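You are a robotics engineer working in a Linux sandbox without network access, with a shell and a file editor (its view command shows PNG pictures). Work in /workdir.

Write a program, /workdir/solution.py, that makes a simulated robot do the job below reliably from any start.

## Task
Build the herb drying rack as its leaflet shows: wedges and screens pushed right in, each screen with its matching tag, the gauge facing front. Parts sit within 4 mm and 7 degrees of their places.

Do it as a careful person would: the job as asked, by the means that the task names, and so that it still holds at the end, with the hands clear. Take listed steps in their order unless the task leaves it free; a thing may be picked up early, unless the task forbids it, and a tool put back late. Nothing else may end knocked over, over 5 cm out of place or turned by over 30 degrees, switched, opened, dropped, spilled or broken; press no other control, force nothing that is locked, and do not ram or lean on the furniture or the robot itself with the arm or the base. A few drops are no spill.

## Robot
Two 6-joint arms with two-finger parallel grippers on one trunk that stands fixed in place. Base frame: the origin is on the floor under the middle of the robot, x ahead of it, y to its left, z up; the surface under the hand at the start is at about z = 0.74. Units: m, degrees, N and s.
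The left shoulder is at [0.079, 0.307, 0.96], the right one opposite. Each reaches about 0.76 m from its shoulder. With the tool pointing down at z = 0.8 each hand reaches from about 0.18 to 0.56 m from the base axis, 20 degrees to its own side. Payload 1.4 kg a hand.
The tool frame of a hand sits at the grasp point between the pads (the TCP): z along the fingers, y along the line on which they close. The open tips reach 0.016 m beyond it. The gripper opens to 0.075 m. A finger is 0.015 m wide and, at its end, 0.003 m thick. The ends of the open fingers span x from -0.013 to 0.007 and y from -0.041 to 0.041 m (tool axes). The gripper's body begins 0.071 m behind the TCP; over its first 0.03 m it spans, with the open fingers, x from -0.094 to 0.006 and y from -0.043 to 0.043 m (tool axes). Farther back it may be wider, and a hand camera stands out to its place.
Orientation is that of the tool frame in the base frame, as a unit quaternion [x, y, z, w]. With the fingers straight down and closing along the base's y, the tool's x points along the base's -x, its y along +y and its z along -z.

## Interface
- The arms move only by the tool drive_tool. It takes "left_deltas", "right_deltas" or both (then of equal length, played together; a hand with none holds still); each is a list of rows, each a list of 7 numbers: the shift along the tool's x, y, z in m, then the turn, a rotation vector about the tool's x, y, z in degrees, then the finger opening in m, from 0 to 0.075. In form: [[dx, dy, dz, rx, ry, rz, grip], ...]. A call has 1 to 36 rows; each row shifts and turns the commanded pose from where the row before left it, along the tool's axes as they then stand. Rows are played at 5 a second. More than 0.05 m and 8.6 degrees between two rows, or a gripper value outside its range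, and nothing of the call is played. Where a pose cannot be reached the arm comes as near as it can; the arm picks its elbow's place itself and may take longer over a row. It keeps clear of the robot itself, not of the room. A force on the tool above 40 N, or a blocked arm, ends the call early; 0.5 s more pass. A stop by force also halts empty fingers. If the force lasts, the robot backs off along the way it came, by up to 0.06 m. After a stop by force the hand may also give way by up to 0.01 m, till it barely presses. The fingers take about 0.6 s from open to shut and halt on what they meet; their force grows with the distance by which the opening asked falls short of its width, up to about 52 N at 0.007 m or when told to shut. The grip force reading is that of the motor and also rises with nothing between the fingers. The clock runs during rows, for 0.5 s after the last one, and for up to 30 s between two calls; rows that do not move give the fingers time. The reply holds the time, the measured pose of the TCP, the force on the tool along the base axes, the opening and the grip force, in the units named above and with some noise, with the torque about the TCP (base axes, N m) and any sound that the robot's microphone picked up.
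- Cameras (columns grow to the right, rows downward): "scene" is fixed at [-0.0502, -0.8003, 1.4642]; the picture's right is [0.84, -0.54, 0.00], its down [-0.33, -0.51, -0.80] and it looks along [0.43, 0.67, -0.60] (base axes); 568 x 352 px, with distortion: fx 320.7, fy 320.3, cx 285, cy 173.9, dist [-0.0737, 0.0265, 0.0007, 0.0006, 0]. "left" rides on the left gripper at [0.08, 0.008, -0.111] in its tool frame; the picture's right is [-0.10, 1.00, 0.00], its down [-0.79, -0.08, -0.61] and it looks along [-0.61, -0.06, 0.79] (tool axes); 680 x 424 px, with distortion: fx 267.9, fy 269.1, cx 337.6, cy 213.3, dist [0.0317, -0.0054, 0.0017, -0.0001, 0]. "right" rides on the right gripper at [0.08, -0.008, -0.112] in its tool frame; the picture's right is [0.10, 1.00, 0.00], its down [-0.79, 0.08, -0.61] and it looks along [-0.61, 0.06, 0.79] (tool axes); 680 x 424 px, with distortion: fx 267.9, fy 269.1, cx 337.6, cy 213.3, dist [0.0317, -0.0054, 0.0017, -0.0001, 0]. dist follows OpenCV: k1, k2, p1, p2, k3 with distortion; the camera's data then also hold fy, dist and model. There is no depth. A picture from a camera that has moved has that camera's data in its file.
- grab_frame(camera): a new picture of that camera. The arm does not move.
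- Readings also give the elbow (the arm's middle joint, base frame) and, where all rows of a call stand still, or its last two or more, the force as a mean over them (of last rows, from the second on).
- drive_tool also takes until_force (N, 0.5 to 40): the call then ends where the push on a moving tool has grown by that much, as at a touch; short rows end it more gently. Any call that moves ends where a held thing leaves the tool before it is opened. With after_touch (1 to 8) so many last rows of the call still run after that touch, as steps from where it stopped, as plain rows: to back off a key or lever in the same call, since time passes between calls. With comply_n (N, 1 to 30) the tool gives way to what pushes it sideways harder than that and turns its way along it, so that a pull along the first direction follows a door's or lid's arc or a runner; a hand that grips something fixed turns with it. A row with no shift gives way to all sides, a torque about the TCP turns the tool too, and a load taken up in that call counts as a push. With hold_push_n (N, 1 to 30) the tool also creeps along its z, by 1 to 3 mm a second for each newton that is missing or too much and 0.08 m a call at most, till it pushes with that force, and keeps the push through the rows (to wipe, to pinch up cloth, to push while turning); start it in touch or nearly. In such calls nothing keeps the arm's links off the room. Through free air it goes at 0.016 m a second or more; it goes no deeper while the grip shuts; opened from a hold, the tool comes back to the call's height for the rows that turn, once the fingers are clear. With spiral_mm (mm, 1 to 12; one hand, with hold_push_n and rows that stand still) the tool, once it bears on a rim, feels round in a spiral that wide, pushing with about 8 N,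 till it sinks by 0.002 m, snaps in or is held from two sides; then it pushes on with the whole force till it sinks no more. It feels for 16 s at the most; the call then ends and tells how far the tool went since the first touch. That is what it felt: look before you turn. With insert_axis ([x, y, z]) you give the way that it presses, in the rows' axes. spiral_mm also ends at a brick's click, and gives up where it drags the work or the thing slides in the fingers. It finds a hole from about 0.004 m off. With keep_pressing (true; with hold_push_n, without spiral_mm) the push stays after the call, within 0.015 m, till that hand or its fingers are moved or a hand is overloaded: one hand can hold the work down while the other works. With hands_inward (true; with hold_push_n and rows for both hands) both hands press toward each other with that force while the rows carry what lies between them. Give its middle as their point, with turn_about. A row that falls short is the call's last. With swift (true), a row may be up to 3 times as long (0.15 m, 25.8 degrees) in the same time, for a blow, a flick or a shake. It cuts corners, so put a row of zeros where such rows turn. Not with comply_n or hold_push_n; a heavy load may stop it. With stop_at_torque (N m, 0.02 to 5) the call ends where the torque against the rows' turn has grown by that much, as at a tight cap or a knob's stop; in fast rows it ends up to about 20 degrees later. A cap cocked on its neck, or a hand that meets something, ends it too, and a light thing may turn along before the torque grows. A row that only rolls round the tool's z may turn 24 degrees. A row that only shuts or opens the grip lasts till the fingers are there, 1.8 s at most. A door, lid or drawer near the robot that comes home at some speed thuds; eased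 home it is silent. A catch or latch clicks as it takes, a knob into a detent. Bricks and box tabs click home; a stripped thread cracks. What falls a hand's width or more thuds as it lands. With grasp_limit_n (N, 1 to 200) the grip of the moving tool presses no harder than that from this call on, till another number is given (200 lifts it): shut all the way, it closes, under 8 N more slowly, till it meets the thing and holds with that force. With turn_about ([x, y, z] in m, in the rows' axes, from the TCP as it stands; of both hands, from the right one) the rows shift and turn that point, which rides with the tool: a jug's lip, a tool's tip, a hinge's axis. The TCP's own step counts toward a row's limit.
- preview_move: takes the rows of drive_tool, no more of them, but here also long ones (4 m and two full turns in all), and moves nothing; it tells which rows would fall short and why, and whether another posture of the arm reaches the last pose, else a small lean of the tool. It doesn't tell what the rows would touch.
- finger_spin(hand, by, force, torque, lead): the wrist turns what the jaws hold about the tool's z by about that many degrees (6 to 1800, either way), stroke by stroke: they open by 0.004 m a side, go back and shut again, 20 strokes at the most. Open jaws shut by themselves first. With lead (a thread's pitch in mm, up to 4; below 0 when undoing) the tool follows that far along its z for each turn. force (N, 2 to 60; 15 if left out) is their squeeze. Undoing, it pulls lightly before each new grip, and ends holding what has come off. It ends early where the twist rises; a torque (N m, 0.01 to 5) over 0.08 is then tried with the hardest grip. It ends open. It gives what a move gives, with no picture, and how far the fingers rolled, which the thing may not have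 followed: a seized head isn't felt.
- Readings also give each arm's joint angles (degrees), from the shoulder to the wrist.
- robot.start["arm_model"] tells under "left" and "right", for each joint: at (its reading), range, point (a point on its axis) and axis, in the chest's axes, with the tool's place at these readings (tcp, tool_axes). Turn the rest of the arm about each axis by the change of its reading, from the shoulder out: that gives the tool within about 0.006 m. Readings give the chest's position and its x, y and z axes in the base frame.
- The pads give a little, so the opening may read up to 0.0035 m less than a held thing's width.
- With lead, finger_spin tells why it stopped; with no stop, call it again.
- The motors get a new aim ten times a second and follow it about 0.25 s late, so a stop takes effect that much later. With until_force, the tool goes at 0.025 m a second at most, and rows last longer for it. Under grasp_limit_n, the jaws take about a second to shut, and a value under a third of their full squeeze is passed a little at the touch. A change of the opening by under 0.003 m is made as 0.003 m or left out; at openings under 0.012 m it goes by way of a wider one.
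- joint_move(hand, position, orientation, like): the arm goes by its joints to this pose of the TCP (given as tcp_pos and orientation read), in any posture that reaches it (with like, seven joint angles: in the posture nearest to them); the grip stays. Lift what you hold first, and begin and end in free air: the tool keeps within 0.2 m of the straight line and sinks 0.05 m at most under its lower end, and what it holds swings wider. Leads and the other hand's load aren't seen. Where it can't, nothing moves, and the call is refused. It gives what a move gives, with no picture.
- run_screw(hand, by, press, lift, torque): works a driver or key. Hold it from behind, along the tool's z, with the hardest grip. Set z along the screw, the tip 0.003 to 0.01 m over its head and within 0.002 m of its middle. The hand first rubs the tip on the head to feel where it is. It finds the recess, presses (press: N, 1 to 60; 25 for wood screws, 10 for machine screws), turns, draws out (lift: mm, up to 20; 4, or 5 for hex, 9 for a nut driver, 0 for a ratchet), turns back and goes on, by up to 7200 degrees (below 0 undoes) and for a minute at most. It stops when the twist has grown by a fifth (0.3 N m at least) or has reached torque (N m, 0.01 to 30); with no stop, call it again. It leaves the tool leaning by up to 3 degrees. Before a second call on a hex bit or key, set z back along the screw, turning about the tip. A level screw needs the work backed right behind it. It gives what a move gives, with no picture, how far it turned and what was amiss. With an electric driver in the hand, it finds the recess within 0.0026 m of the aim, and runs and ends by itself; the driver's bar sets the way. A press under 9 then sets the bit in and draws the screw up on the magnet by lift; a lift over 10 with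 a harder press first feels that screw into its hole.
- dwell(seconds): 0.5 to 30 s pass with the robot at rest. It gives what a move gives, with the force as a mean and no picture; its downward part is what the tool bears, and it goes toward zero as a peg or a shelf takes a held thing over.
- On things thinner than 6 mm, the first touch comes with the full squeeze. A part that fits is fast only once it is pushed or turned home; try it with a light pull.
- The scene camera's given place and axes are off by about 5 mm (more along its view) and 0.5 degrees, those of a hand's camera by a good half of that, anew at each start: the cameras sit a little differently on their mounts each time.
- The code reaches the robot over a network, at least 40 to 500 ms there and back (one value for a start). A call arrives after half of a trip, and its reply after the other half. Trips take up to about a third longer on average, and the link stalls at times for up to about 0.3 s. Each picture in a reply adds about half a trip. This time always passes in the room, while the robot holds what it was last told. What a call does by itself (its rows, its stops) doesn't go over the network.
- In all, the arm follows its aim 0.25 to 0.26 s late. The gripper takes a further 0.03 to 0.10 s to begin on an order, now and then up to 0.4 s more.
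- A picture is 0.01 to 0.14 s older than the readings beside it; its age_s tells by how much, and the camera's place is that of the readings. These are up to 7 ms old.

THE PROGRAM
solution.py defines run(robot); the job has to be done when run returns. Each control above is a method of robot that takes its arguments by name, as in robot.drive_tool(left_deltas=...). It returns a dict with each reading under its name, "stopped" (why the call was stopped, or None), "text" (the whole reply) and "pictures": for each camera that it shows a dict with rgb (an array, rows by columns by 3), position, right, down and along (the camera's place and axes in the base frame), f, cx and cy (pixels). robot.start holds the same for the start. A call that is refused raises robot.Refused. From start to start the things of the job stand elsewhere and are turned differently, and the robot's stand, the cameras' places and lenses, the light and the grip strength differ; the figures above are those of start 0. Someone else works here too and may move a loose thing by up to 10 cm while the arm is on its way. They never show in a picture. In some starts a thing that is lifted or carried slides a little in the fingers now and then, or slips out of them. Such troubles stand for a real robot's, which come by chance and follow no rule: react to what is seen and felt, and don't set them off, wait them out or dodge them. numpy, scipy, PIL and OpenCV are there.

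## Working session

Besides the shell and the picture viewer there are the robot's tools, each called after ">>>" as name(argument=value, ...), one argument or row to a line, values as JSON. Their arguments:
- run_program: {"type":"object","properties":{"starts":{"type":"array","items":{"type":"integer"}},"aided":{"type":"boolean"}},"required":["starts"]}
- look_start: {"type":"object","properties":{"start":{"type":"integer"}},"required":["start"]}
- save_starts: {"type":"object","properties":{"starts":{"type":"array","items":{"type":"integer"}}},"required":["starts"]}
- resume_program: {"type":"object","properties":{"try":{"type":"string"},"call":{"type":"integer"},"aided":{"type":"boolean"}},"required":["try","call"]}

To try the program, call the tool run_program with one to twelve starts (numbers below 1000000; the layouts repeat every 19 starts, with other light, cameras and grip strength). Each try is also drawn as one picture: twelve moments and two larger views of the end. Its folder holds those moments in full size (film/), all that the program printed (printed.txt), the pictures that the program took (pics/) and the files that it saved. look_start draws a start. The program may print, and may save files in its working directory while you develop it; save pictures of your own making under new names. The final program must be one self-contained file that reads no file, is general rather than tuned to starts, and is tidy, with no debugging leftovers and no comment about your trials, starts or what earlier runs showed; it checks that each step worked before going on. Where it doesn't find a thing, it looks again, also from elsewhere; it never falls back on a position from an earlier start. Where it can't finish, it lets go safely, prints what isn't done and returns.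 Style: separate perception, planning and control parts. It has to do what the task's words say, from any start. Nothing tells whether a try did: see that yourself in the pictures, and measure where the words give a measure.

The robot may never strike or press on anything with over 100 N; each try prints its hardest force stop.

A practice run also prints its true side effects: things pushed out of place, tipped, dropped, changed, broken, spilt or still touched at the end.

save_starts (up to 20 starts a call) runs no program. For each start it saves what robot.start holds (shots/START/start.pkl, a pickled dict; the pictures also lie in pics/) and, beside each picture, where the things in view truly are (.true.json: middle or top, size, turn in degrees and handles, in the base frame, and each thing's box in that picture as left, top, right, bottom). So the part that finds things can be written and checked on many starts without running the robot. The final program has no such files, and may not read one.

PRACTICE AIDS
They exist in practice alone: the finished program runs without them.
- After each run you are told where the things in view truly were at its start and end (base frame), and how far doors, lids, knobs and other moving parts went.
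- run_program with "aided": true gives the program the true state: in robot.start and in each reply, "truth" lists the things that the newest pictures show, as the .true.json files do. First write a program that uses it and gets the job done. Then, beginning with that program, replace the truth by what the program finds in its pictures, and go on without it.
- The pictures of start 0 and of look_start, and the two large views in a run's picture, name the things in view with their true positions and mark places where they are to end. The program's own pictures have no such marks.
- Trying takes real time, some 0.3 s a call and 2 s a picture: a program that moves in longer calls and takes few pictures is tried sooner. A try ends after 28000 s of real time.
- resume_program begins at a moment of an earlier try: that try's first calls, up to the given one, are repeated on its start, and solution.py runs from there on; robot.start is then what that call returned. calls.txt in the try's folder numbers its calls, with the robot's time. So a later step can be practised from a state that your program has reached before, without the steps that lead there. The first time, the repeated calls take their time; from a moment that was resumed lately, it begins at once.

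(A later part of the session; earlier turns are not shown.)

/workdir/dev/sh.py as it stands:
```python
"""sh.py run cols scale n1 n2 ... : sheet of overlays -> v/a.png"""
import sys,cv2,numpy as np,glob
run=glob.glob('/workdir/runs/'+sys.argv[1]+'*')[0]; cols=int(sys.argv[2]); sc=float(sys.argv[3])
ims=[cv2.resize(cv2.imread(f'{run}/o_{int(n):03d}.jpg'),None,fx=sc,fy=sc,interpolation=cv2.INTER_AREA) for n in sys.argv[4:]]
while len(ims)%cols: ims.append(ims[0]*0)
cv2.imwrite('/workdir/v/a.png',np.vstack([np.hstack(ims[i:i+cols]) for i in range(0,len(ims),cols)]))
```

```bash
cd /workdir; cat src/74_handle.py
```

```text
# ==================================================================================================
# Task: taking, carrying and fitting parts
# ==================================================================================================

FINGERTIPS = np.array([[0, 0, 10]]) * MM
PAD = make_pose(PAD_SPOTS[1])
FRESH_GRIP = spread((1.5, 0.5, 1.5), (0.5, 2.5, 0.5))
CREEP = spread((0.7, 0.1, 0.7), (0.2, 1.5, 0.2))
SLIDE = spread((5, 0.3, 5), (0.5, 12, 0.5))
NUDGED = spread((1.2, 1.2, 0.2), (0.2, 0.2, 1.5))
PLAY = spread(0.5, 0.3)
SHAKEN = spread(0.2, 0.15)
LET_GO = spread(1.2, 1.5)
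SEEKING_FORCE, SEATING_FORCE = 0.8, 3.0     # newtons
ENTERED = 3 * MM                            # a part that is this far past the mouth has found its way in
AT_THE_END = 1.5 * MM


class Handler:
    """Moves single parts."""

    def __init__(self, scout):
        self.scout, self.rig, self.world = scout, scout.rig, scout.world

    def sees(self, arm, part):
        picture = self.scout.look(arm)
        return picture.matched and picture.fits[part].score > LIKELY_THERE

    def reach(self, part, transfer):
        """Brings the open fingers round a part."""
        arm, rig, opening = transfer.arm, self.rig, transfer.grip.width + SPARE_OPENING
        postures, in_part = arm.joints_for(transfer.source.tool_poses(transfer.grip)), invert(part.pose) @ transfer.source.pose
        rig.set_fingers(arm, min(rig.orders[arm].opening, opening))
        rig.travel(arm, postures[0], postures)
        rig.set_fingers(arm, opening)
        self.world.estimate.loosen(part, NUDGED, make_pose(part.centre))
        if not self.sees(arm, part):
            raise Setback(f"the {part.name} isn't where it was")
        rig.settle(arm, part.pose @ in_part @ transfer.grip.tool, FINGERTIPS, 1 * MM)

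    def take(self, part, transfer):
        arm, grip, rig = transfer.arm, transfer.grip, self.rig
        self.reach(part, transfer)
        rig.set_fingers(arm, 0.0)
        if not -4 * MM < arm.opening - grip.width < 2 * MM:
            raise Setback(f"the fingers did not close on the {part.name}")
        error = pose_twist(invert(arm.pose @ PAD) @ part.pose @ grip.tool @ PAD) * (1, 0, 1, 0, 1, 0)
        self.world.estimate.reset(part, arm, PAD @ twist_pose(error) @ invert(grip.tool @ PAD), FRESH_GRIP, arm.pose @ PAD)
        part.grip = grip
        rig.settle(arm, shifted(arm.pose, transfer.source.out), FINGERTIPS, 4 * MM)
        self.check_grip(part)

    def check_grip(self, part):
        """Measures how a part sits in the fingers, in which it may have slid."""
        arm = part.parent
        for spreads in (CREEP, SLIDE):
            self.world.estimate.loosen(part, spreads, arm.pose @ PAD)
            if self.sees(arm, part):
                return
        raise Setback(f"the {part.name} isn't seen in the hand")

    def carry(self, part, station):
        """Brings a held part to the free end of a station; returns the postures to be taken there."""
        arm = part.parent
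        postures = arm.joints_for(station.tool_poses(replace(part.grip, tool=invert(part.value))))
        self.rig.travel(arm, postures[-1], postures)
        return postures

    def observe(self, course, postures):
        """Has the free hand's camera look at a part's tips and at what they go into."""
        world, part = self.world, course.part
        other, tips = world.other_arm(part.parent), transform(part.pose, course.tips)
        for holder in course.holders:
            world.estimate.loosen(holder, SHAKEN, holder.pose)
        question = np.vstack([point_rows(tips) @ world.estimate.relative_jacobian(part, holder) for holder in course.holders])
        worth = measuring_worth(world, {part, *course.holders, world.base}, question)
        self.scout.take_view({other: Space(world, other, other_joints=postures)}, tips.mean(0), (0.13, 0.22), worth)
        self.scout.look(other)

    def seek(self, course, aside):
        """Tries to get a part's tips into the mouth of its seat, aiming a little aside."""
        arm, rig, push = course.part.parent, self.rig, course.push(SEEKING_FORCE)
        aside = aside - (aside @ course.way) * course.way
        rig.settle(arm, shifted(course.tool(course.mouth + 2 * MM), aside), course.held_tips(), 0.8 * MM, course.way)
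        inside = shifted(course.tool(course.mouth - ENTERED), aside)
        rig.glide(arm, inside, push, rows=6)
        for radius in (2.5 * MM, 5 * MM):
            if course.remaining() > course.mouth - ENTERED:
                rig.stir(arm, inside, push, radius)
        return course.remaining() < course.mouth - ENTERED

    def enter(self, course, postures):
        part = course.part
        for doubt in np.array([0, 0.5, 1, 1.5]) * MM:
            self.check_grip(part)
            self.observe(course, postures)
            if self.seek(course, self.world.rng.normal(0, doubt, 3)):
                return
            self.rig.settle(part.parent, course.tool(course.mouth + HOVER), course.held_tips(), 3 * MM)
        raise Setback(f"the {part.name} does not go in")

    def advance(self, course):
        """Takes a part that has entered to the end of its course."""
        arm, rig, force = course.part.parent, self.rig, SEEKING_FORCE
        for _ in range(16):
            before = course.remaining()
            distance = max(before - 25 * MM, 0.0)
            rig.glide(arm, course.tool(distance), course.push(force), step=3 * MM, rows=3)
            if course.remaining() > distance + max(AT_THE_END, (before - distance) / 2):
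                force = min(force + 1, SEATING_FORCE)
                rig.stir(arm, course.tool(max(course.remaining() - 5 * MM, 0.0)), course.push(force), 3 * MM)
            if course.remaining() < AT_THE_END:
                if not course.short:
                    rig.glide(arm, course.tool(0.0), course.push(SEATING_FORCE), rows=4)
                return
        raise Setback(f"the {course.part.name} is stuck on its way in")

    def release(self, part, parent, pose, spreads):
        """Lets go of a part, which then has about some pose."""
        arm = part.parent
        self.rig.relax(arm)
        self.world.estimate.reset(part, parent, pose if parent is None else invert(parent.pose) @ pose, spreads)
        self.withdraw(arm, arm.opening + SPARE_OPENING, part.grip.approach)

    def withdraw(self, arm, opening, distance):
        self.rig.set_fingers(arm, opening)
        self.rig.glide(arm, arm.pose @ make_pose(-distance * Z))

    def leave_in_seat(self, course):
        part, arm, way = course.part, course.part.parent, course.part.kind.way
        short = course.short and course.short + course.remaining()
        self.release(part, course.holders[0], seat_pose(self.world, course.seat) @ make_pose(-short * way),
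                     PLAY + np.pad(np.abs(way), (0, 3)) * (2 * MM if short else 0))
        part.seat, course.seat.part = course.seat, part
        self.scout.look(arm)

    def insert(self, part, station):
        postures = self.carry(part, station)
        course = Course(self.world, part, station)
        self.enter(course, postures)
        self.advance(course)
        self.leave_in_seat(course)

    def push_home(self, part, transfer):
        self.take(part, transfer)
        course = Course(self.world, part, transfer.target)
        self.advance(course)
        self.leave_in_seat(course)

    def squeeze_home(self, part, transfer):
        """Closes the fingers on a wedge's head and the tenon that it goes through."""
        arm, rig = transfer.arm, self.rig
        self.reach(part, transfer)
        rig.set_fingers(arm, 0.0)
        rig.relax(arm)
        short = arm.opening - 21 * MM
        self.world.estimate.reset(part, part.parent, invert(part.parent.pose) @ seat_pose(self.world, part.seat), LET_GO)
        self.withdraw(arm, transfer.grip.width, transfer.grip.approach)
        self.scout.look(arm)

    def set_down(self, part, station):
        arm, rig = part.parent, self.rig
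        self.carry(part, station)
        self.check_grip(part)
        corners = transform(part.value, part.shape.corners)
        rig.settle(arm, shifted(station.pose, 3 * MM * Z) @ invert(part.value), corners, 1 * MM)
        rig.glide(arm, station.pose @ invert(part.value), (corners.mean(0), -SEEKING_FORCE * Z), rows=4)
        self.release(part, None, station.pose, LET_GO)
        self.scout.look(arm)

    def fill(self, seat):
        world = self.world
        loose = [part for part in world.parts if part.kind is seat.kind and part.seat is None]
        for part in loose:
            if not part.known:
                self.scout.search(part)
        plans = [(plan_transfer(world, part, seat), part) for part in loose]
        transfer, part = min(plans, key=lambda plan: plan[0].cost if plan[0] else np.inf)
        while seat.part is None:
            if transfer is None:
                raise Setback(f"no way was found to bring the {part.name} to its seat")
            self.take(part, transfer)
            if transfer.target.seat:
                self.insert(part, transfer.target)
            else:
                self.set_down(part, transfer.target)
                transfer = plan_transfer(world, part, seat)
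        if transfer.target.short or part.kind.clamp:
            (self.squeeze_home if part.kind.clamp else self.push_home)(part, plan_push(world, part))
```

```bash
cd /workdir; python3 dev/sh.py 017_start0 2 1 31 32 33 30
```

```text
(no output)
```

View /workdir/v/a.png

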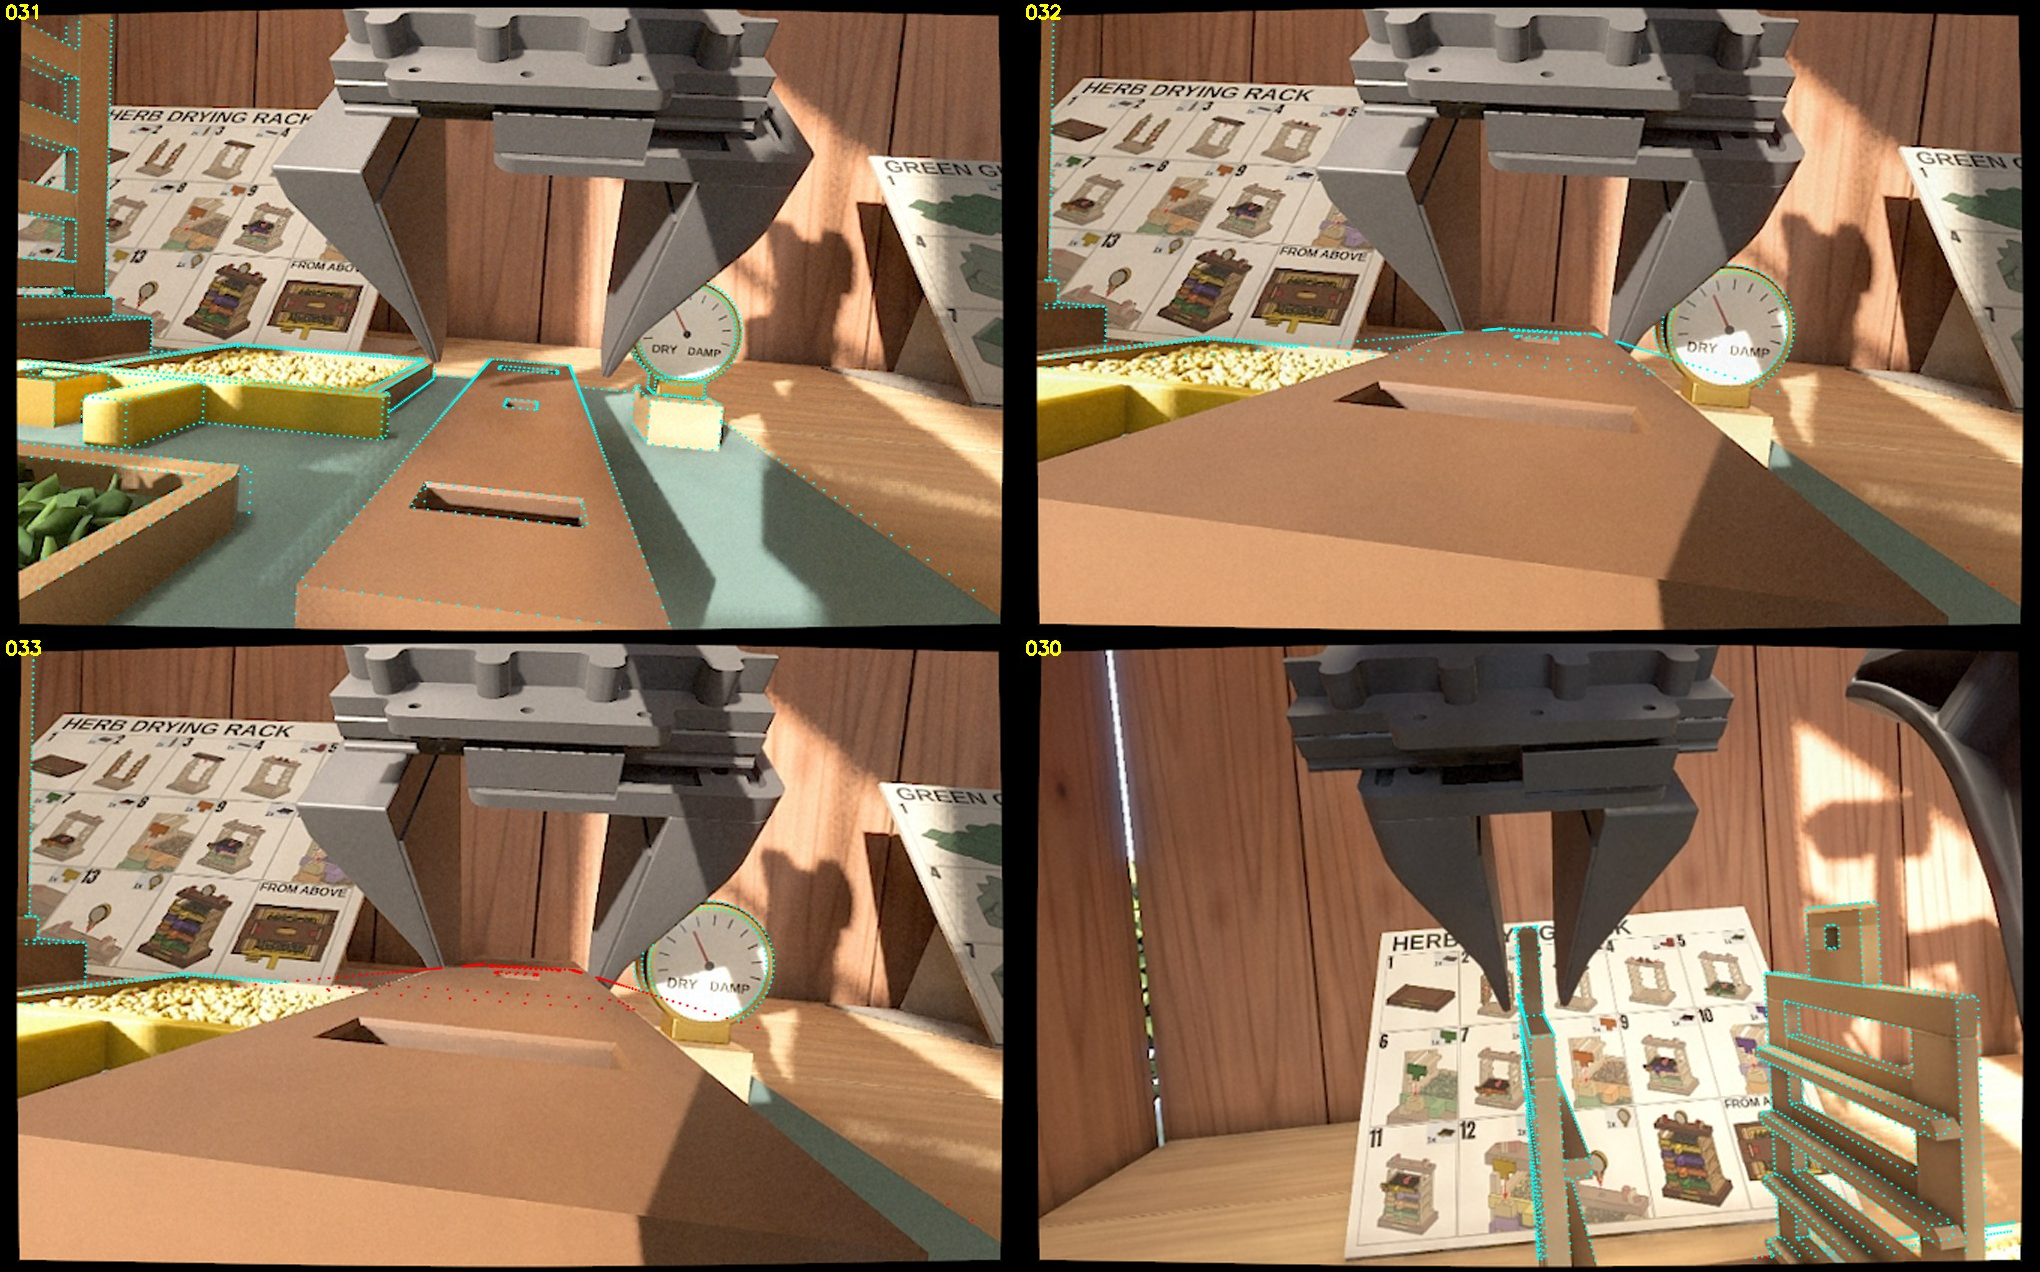

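```bash
cd /workdir; cat src/00_head.py src/25_parts.py src/30_arm.py src/40_estimate.py
```

```text
"""Builds the herb drying rack with a two-armed robot.

The file has these parts, each using only those before it:

  Geometry     poses, boxes and lines of sight
  Parts        the shapes of the kit, how each part can be held, and where it belongs
  Arms         kinematics, bulk and the ways in which a light arm differs from its readings
  Perception   one estimate of the arms' errors and all poses, fitted to edges in the pictures
  Planning     clearances, paths, camera views, grips and regrips
  Control      moving the arms and fingers, and pushing
  Task         the steps of the leaflet, each checked before the next

All poses are kept in the frame of the work board: its origin is the middle of the board's top,
x points away from the robot, y to the robot's left and z up.
"""

import itertools
from dataclasses import dataclass, replace
from functools import cache, cached_property

import cv2
import numpy as np
from scipy.sparse.csgraph import dijkstra
from scipy.spatial import ConvexHull
from scipy.spatial.transform import Rotation


@dataclass
class Pinch:
    """A pair of faces to hold: their normal and distance, and spots between them, as x, y, z and cost."""
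    normal: np.ndarray
    width: float
    spots: list


@dataclass(eq=False)
class Kind:
    """What is common to parts of one sort."""
    name: str
    shape: Shape
    pinches: list
    weight: float = 0.0                 # newtons
    way: np.ndarray = None              # in which it goes in, in its own axes
    depth: float = 0.0                  # from the mouth of its seat to the end
    tips: list = None                   # its points that have to find the way in
    rise: float = 0.0                   # by how much it is carried above its seat on the way in
    shortfalls: tuple = (0.0,)          # how far from the end it may be let go, to be pushed home later
    symmetries: tuple = (np.eye(4),)
    level: bool = False                 # whether it has to stay the right way up
    clamp: object = None                # what the fingers close on to squeeze it home


def frame_kind():
    spots = [(side * x, 0, z, cost) for side in (1, -1)
             for x, z, cost in ((42, 168, 0.1), (25, 171, 0.05), (42, 152, 0.1), (42, 114, 0.1))]
    pinches = [Pinch(Y, 8, spots + [(0, 0, 171, 0), (0, 0, 186, 0.1)]), Pinch(X, 30, [(0, 0, 196, 0.5)])]
    pinches += [Pinch(X, 16, [(side * 42, 0, z, 0.4) for side in (1, -1) for z in (80, 118)])]
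    return Kind("side frame", frame_shape(), pinches, 0.8, -Z, 18 * MM, [(-35, 0, -18), (35, 0, -18)])


def bar_kind():
    pinches = [Pinch(X, 48, [(0, y, z, abs(y) / 300) for y in range(-84, 85, 28) for z in (4, 8, 12)]),
               Pinch(Z, 16, [(x, y, 8, 0.2 + abs(y) / 300) for x in (-15, 15) for y in (-40, 0, 40)])]
    return Kind("top bar", bar_shape(), pinches, 0.8, -Z, 35 * MM, [(0, -FRAME_OFFSET, 0), (0, FRAME_OFFSET, 0)],
                symmetries=(np.eye(4), turn(Z, np.pi)), level=True)


def wedge_kind():
    pinches = [Pinch(X, 13, [(-12, y, z, 0) for y in (-4, 0, 4) for z in (15, 18, 20)]),
               Pinch(Y, 14, [(x, 0, z, 0) for x in (-12, -15) for z in (6, 12, 18)]),
               Pinch(Z, 24, [(-12, y, 12, 0.1) for y in (-4, 0, 4)])]
    head_and_tenon = Shape([block((-32, 4), 14, (9, 19)), block((-18, 19), 8, (0, 8.5))])
    clamp = Kind("wedge and tenon", head_and_tenon, [Pinch(X, 36, [(-14, y, z, 0) for y in (-3, 0, 3) for z in (14, 16, 18)])])
    return Kind("wedge", wedge_shape(), pinches, 0.05, X, 24 * MM, [(17, 0, 4), (-5, 0, 4)], 1.2 * MM, (0.0, 12 * MM), clamp=clamp)


def screen_kind(herb):
    pinches = [Pinch(Y, 14.6, [(x, 0, z, cost) for x, cost in ((-51, 0), (-56, 0.03), (-61, 0.12)) for z in (8, 10, 12)])]
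    return Kind(herb + " screen", screen_shape(herb), pinches, 0.6, X, 101 * MM, [(67, -66, 0), (67, 66, 0)], 4 * MM,
                (0.0, 25 * MM), level=True)


def tag_kind(herb):
    pinches = [Pinch(Y, 36, [(0, 0, 20, 0), (0, 0, 23, 0.05)]),
               Pinch(X, 4, [(0, y, 21, abs(y) / 200) for y in (-11, 0, 11)])]
    return Kind(herb + " tag", tag_shape(herb), pinches, 0.03, -Z, 12 * MM, [(0, -6, 0), (0, 6, 0)])


def gauge_kind():
    pinches = [Pinch(Y, 44, [(0, 0, 40, 0)]), Pinch(X, 14, [(0, 0, 40, 0), (0, 0, 52, 0.05), (0, 12, 44, 0.1), (0, -12, 44, 0.1)])]
    return Kind("gauge", gauge_shape(), pinches, 0.4, -Z, 13 * MM, [(0, -5, 0), (0, 5, 0)])


@dataclass(eq=False)
class Seat:
    """A part's place in the rack: its pose on the base, the seats of the parts that hold it, and
    the part once it is there."""
    name: str
    kind: Kind
    nominal: np.ndarray
    holders: tuple = ()
    part: object = None


def leaflet_seats():
    """The seats in the order of the leaflet's steps."""
    frame, wedge = frame_kind(), wedge_kind()
    frames = (Seat("right frame", frame, shift_mm(0, -FRAME_OFFSET, BASE_TOP)),
              Seat("left frame", frame, shift_mm(0, FRAME_OFFSET, BASE_TOP) @ turn(Z, np.pi)))
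    bar = Seat("top bar", bar_kind(), shift_mm(z=BAR_UNDERSIDE), frames)
    seats = [*frames, bar]
    for side, seat in zip(("right", "left"), frames):
        pinned = seat.nominal @ shift_mm(0, -1.5, BAR_TOP - BASE_TOP) @ turn(Z, -np.pi / 2)
        seats.append(Seat(side + " wedge", wedge, pinned, (seat,)))
    for level, herb in enumerate(HERBS):
        screen = Seat(herb + " screen", screen_kind(herb), shift_mm(-16, 0, FIRST_RUNNER + level * RUNNER_PITCH), frames)
        seats += [screen, Seat(herb + " tag", tag_kind(herb), screen.nominal @ shift_mm(-48.7, 44, 4), (screen,))]
    return [*seats, Seat("gauge", gauge_kind(), shift_mm(z=BAR_TOP - 13), (bar,))]


# Where the board's own holders keep parts, as far as they do.
HOLDER_POSES = {
    "side frame": [shift_mm(90, 337, 22), shift_mm(90, 393, 22) @ turn(Z, np.pi)],
    "nettle tag": [shift_mm(-115, 334, 5)], "calendula tag": [shift_mm(-115, 396, 5)],
    "lavender tag": [shift_mm(-45, 334, 5)], "chamomile tag": [shift_mm(-45, 396, 5)],
    "gauge": [shift_mm(80, -395, 5) @ turn(Z, quarter * np.pi / 2) for quarter in range(4)],
}


# ==================================================================================================
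# Arms.  Joint angles are counted from the pose with the upper arm upright and the hand ahead, and
# poses are given from the point where the first joint's axis meets the height of the shoulder.
# ==================================================================================================

SIDES = ("left", "right")
ARM_ROOTS = {"left": shift_mm(60, 300, 960), "right": shift_mm(60, -300, 960)}
LINKS = np.array([[0, 0, 0], [20, 0, 0], [0, 0, 264], [245, 0, 60], [74, 0, 0], [0, 0, 0]]) * MM
JOINT_AXES = np.array([Z, Y, Y, Y, Z, X])
JOINT_LIMITS = np.array([[-148, 148], [-88, 118], [-88, 85], [-88, 88], [-88, 88], [-118, 118]]) * DEG
WRIST_TO_TOOL = shift_mm(166.3, 0, -44.1) @ turn(Y, np.pi / 2)
FULL_OPENING = 75 * MM


def link_poses(joints):
    """The poses of the six links and of the tool."""
    pose, poses = np.eye(4), []
    for i in range(6):
        pose = pose @ make_pose(LINKS[i]) @ turn(JOINT_AXES[i], joints[..., i])
        poses.append(pose)
    return np.stack([*poses, pose @ WRIST_TO_TOOL], -3)


def tool_pose(joints):
    return link_poses(joints)[..., 6, :, :]


def solve_joints(tool):
    """The joint angles for a tool pose; the elbow is straight where the pose is out of reach."""
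    wrist = tool @ invert(WRIST_TO_TOOL)
    place = wrist[..., :3, 3]
    heading = np.arctan2(place[..., 1], place[..., 0])
    m = turn(Z, -heading) @ wrist
    swing = np.arcsin(np.clip(m[..., 1, 0], -1, 1))
    dip = np.arctan2(-m[..., 2, 0], m[..., 0, 0])
    roll = np.arctan2(-m[..., 1, 2], m[..., 1, 1])
    out = length(place[..., :2]) - LINKS[1, 0] - LINKS[4, 0] * np.cos(dip)
    up = place[..., 2] + LINKS[4, 0] * np.sin(dip)
    upper, fore = length(LINKS[2]), length(LINKS[3])
    bend = np.arccos(np.clip((out ** 2 + up ** 2 - upper ** 2 - fore ** 2) / (2 * upper * fore), -1, 1))
    shoulder = np.arctan2(out, up) - np.arctan2(fore * np.sin(bend), upper + fore * np.cos(bend))
    elbow = bend - np.arctan2(LINKS[3, 0], LINKS[3, 2])
    return np.stack([heading, shoulder, elbow, dip - shoulder - elbow, swing, roll], -1)


def joint_room(joints):
    """How far the joints are from their stops and the elbow from being stretched."""
    stops = np.minimum(joints - JOINT_LIMITS[:, 0], JOINT_LIMITS[:, 1] - joints).min(-1)
    return np.minimum(stops, (joints[..., 2] + np.arctan2(LINKS[3, 0], LINKS[3, 2])) / 2 - 4 * DEG)


def joint_twists(poses):
    """The twist of the tool, about the arm's root, for a turn of each joint."""
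    axes = (poses[..., :6, :3, :3] @ JOINT_AXES[:, :, None])[..., 0]
    return np.concatenate([np.cross(poses[..., :6, :3, 3], axes), axes], -1)


LINK_MASSES = np.array([0, 1.0, 0.9, 0.45, 0.4, 0.6])
LINK_MIDDLES = np.array([[0, 0, 0], [0, 0, 132], [122, 0, 30], [37, 0, 20], [0, 0, 0], [76, 0, -4]]) * MM


def gravity_torques(poses):
    middles = (poses[..., :6, :3, :3] @ LINK_MIDDLES[:, :, None])[..., 0] + poses[..., :6, :3, 3]
    twists = joint_twists(poses)
    rises = twists[..., :, None, 2] + np.cross(twists[..., :, None, 3:], middles[..., None, :, :])[..., 2]
    return -9.81 * (np.triu(rises) @ LINK_MASSES)


# A joint's true angle differs from its reading by an offset, by sag under the torque that it bears,
# by backlash and by a remainder that changes from posture to posture.  These are the terms' usual
# sizes and spreads, six to a row.
JOINT_ERROR_USUAL = np.array([[0, 0, 0, 0, 0, 0], [0, 0.05, 0.01, 0.36, 0.6, 0.3],
                              [-0.09, 0, 0, 0.12, 0.1, 0], [0, 0, 0, 0, 0, 0]]).ravel() * DEG
JOINT_ERROR_SPREAD = np.array([[0.5, 0.6, 0.6, 1.8, 1.8, 1.8], [0, 0.04, 0.04, 0.15, 0.25, 0.3],
                               [0.04, 0, 0, 0.06, 0.06, 0.05], [0.05, 0.04, 0.04, 0.08, 0.08, 0.1]]).ravel() * DEG
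ROOT_ERROR_USUAL = twist_pose([0, 0, -1.3 * MM, 0, -1.05 * DEG, 0])
ROOT_ERROR_SPREAD = np.array([4 * MM, 4 * MM, 2.5 * MM, 0.2 * DEG, 0.4 * DEG, 0.1 * DEG])
CAMERA_ERROR_SPREAD = np.array([2.5 * MM] * 3 + [0.7 * DEG] * 3)


def joint_error_factors(joints, heading_drift):
    """What the four rows of error terms are multiplied by; heading_drift is joint 1's last way."""
    torques = gravity_torques(link_poses(joints))
    slack = np.tanh(torques / 0.03)
    slack[..., 0] = heading_drift
    return np.stack([np.ones_like(torques), torques, slack, np.ones_like(torques)], -2)


# A finger's sections from the tip back, in the tool's axes: z, the back edge's x, and the thickness.
FINGER_SECTIONS = np.array([[16, -4, 2.5], [0, -19, 4.5], [-10, -28, 6.5], [-20, -38, 10], [-32, -50, 15.5],
                            [-41, -63, 19.5], [-48, -80, 22], [-52, -96, 23], [-70, -96, 28]]) * MM
FINGER_FRONT = 7 * MM
HAND_BODY = block((-96, 8), 84, (-90, -61))[0]


def finger_corners(sections):
    """Corners of the finger on the side of +y, with the hand shut."""
    return np.array([(x, y, z) for z, back, thickness in sections
                     for x in (FINGER_FRONT, back) for y in (0, thickness)])


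def finger_points():
    points = []
    for z in np.array([16, 12, 8, 4, 0, -5, -10, -16, -22, -29, -36, -43, -48, -52, -61, -70]) * MM:
        back, thickness = (np.interp(-z, -FINGER_SECTIONS[:, 0], FINGER_SECTIONS[:, i]) for i in (1, 2))
        count = min(2 + int((FINGER_FRONT - back) / (6 * MM)), 7)
        points += [(x, y, z) for x in np.linspace(FINGER_FRONT, back, count) for y in (0, thickness)]
        points += [(x, thickness / 2, z) for x in (FINGER_FRONT, back) if thickness > 8 * MM]
    return np.array(points)


FINGER_POINTS = finger_points()
FINGER_HULLS = [finger_corners(FINGER_SECTIONS[:4]), finger_corners(FINGER_SECTIONS[3:6]),
                finger_corners(FINGER_SECTIONS[5:])]


def sphere_row(start, end, count, radius):
    return np.column_stack([np.linspace(start, end, count), np.full(count, radius)]) * MM


# Spheres that cover the rest of the arm, as x, y, z and radius, by the index of their link.
ARM_SPHERES = {
    0: sphere_row((0, 0, -75), (15, 0, 0), 3, 55),
    1: sphere_row((0, 0, 50), (0, 0, 264), 6, 45),
    2: sphere_row((10, 0, 50), (245, 0, 60), 8, 38),
    3: np.vstack([sphere_row((25, 0, 0), (50, 0, 5), 2, 36), sphere_row((74, 0, 47), (74, 0, 70), 2, 36)]),
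    6: np.vstack([*(sphere_row((-86, y, -78), (-3, y, -78), 6, 13) for y in (-32, -11, 11, 32)),
                  sphere_row((-44, 0, -105), (-44, 0, -175), 5, 31), sphere_row((-83, -9, -97), (-83, 9, -97), 2, 16),
                  sphere_row((-10, 0, -121), (70, 0, -121), 9, 9), sphere_row((88, -9, -121), (88, 9, -121), 2, 17)]),
}
HAND_BODY_SPHERE = ARM_SPHERES[6][0, 3]
SPHERE_RADII = np.concatenate([spheres[:, 3] for spheres in ARM_SPHERES.values()])
SPHERE_LINKS = np.concatenate([np.full(len(spheres), link) for link, spheres in ARM_SPHERES.items()])


def sphere_centres(poses):
    return np.concatenate([transform(poses[..., link, :, :], spheres[:, :3])
                           for link, spheres in ARM_SPHERES.items()], -2)


def both_fingers(points, opening):
    """Points of one finger, placed on both fingers at an opening."""
    one = points + opening / 2 * Y
    return np.vstack([one, one * (1, -1, 1)])


def aimed_tool(position, yaw=0.0, pitch=0.0, roll=0.0):
    """A tool pose.  With no turn the fingers point down, and pitch raises them toward +x."""
    return make_pose(position) @ turn(Z, yaw) @ turn(Y, np.pi - np.asarray(pitch)) @ turn(Z, roll)


# ==================================================================================================
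# Perception: the estimate of where everything is
# ==================================================================================================

def spread(shift, angle):
    """Standard deviations of a twist, from millimetres and degrees: one number or three of each."""
    return np.concatenate([np.broadcast_to(shift, 3) * MM, np.broadcast_to(angle, 3) * DEG])


class Frame:
    """A pose that is estimated relative to a parent frame, or to the board if it has none."""
    slot = slice(0, 0)

    def __init__(self, parent, value):
        self.parent, self.value = parent, value

    @property
    def local(self):
        return self.value

    @property
    def pose(self):
        return self.local if self.parent is None else self.parent.pose @ self.local

    def stepped(self, value, step):
        return value @ twist_pose(step)

    def own_jacobian(self):
        return adjoint(self.pose)

    def jacobian(self, size):
        """The twist of this frame about the board's origin for a change in each unknown."""
        matrix = np.zeros((6, size)) if self.parent is None else self.parent.jacobian(size)
        if self.slot.stop:
            matrix[:, self.slot] = self.own_jacobian()
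        return matrix


class Body(Frame):
    """A frame with a shape.  It takes part in seeing and planning only while it is known."""

    def __init__(self, name, shape, parent=None, value=np.eye(4), known=True):
        super().__init__(parent, value)
        self.name, self.shape, self.known = name, shape, known

    @property
    def centre(self):
        return place_of(self.pose, self.shape.centre)


class Part(Body):
    """A loose part of the kit; grip is how it was last taken, and seat its place in the rack once it is there."""

    def __init__(self, kind):
        super().__init__(kind.name, kind.shape, known=False)
        self.kind, self.grip, self.seat = kind, None, None


class Arm(Frame):
    """An arm.  As a frame it is the true pose of the tool, and its value is the joints' errors."""

    def __init__(self, side, robot_frame):
        super().__init__(Frame(robot_frame, ARM_ROOTS[side] @ ROOT_ERROR_USUAL), JOINT_ERROR_USUAL)
        self.side = side
        self.camera = Frame(self, np.eye(4))
        self.joints = np.zeros(6)
        self.heading_drift = 0.0
        self.opening = FULL_OPENING

    def errors(self, joints):
        return (joint_error_factors(joints, self.heading_drift) * self.value.reshape(4, 6)).sum(-2)

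    @property
    def true_joints(self):
        return self.joints + self.errors(self.joints)

    @property
    def local(self):
        return tool_pose(self.true_joints)

    def stepped(self, value, step):
        return value + step

    def own_jacobian(self):
        twists = joint_twists(link_poses(self.true_joints)).T
        factors = joint_error_factors(self.joints, self.heading_drift)
        return adjoint(self.parent.pose) @ np.tile(twists, 4) * factors.ravel()

    def links_at(self, joints):
        """The links' true poses when the joints read these angles."""
        return self.parent.pose @ link_poses(joints + self.errors(joints))

    def joints_for(self, tool):
        """The joint readings at which the tool truly has a pose."""
        true = solve_joints(invert(self.parent.pose) @ tool)
        return true - self.errors(true - self.errors(true))


class Estimate:
    """The frames and the joint covariance of their errors: an iterated Kalman filter."""

    def __init__(self):
        self.frames, self.covariance = [], np.zeros((0, 0))

    @property
    def size(self):
        return len(self.covariance)

    def add(self, frame, spreads):
        frame.slot = slice(self.size, self.size + len(spreads))
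        self.covariance = np.pad(self.covariance, (0, len(spreads)))
        self.covariance[frame.slot, frame.slot] = np.diag(spreads ** 2)
        self.frames.append(frame)
        return frame

    def loosen(self, frame, spreads, axes):
        """Adds uncertainty to a frame, with spreads given in the axes of some pose."""
        mapping = adjoint(invert(frame.pose) @ axes) * spreads
        self.covariance[frame.slot, frame.slot] += mapping @ mapping.T

    def reset(self, frame, parent, value, spreads, axes=None):
        """Gives a frame a new parent and pose, unrelated to its old one."""
        frame.parent, frame.value = parent, value
        self.covariance[frame.slot] = self.covariance[:, frame.slot] = 0
        self.loosen(frame, spreads, frame.pose if axes is None else axes)

    def arm_moved(self, arm, joints):
        """Takes new joint readings; the posture-bound part of the arm's error fades with the move."""
        change = joints - arm.joints
        kept = np.exp(-length(change) / (25 * DEG))
        fading = slice(arm.slot.stop - 6, arm.slot.stop)
        self.covariance[fading] *= kept
        self.covariance[:, fading] *= kept
        self.covariance[fading, fading] += np.diag((1 - kept ** 2) * JOINT_ERROR_SPREAD[-6:] ** 2)
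        arm.value = arm.value * np.repeat([1, 1, 1, kept], 6)
        arm.heading_drift = float(np.clip(arm.heading_drift + change[0] / (0.15 * DEG), -1, 1))
        arm.joints = joints

    def relative_jacobian(self, frame, other, axes=np.eye(4)):
        return adjoint(invert(axes)) @ (frame.jacobian(self.size) - other.jacobian(self.size))

    def relative_covariance(self, frame, other, axes):
        jacobian = self.relative_jacobian(frame, other, axes)
        return jacobian @ self.covariance @ jacobian.T

    def values(self):
        return [frame.value for frame in self.frames]

    def apply(self, values, correction):
        for frame, value in zip(self.frames, values):
            frame.value = frame.stepped(value, correction[frame.slot])

    def narrowed(self, information):
        """The covariance after measurements with this information matrix."""
        result = np.linalg.solve(np.eye(self.size) + self.covariance @ information, self.covariance)
        return (result + result.T) / 2
```

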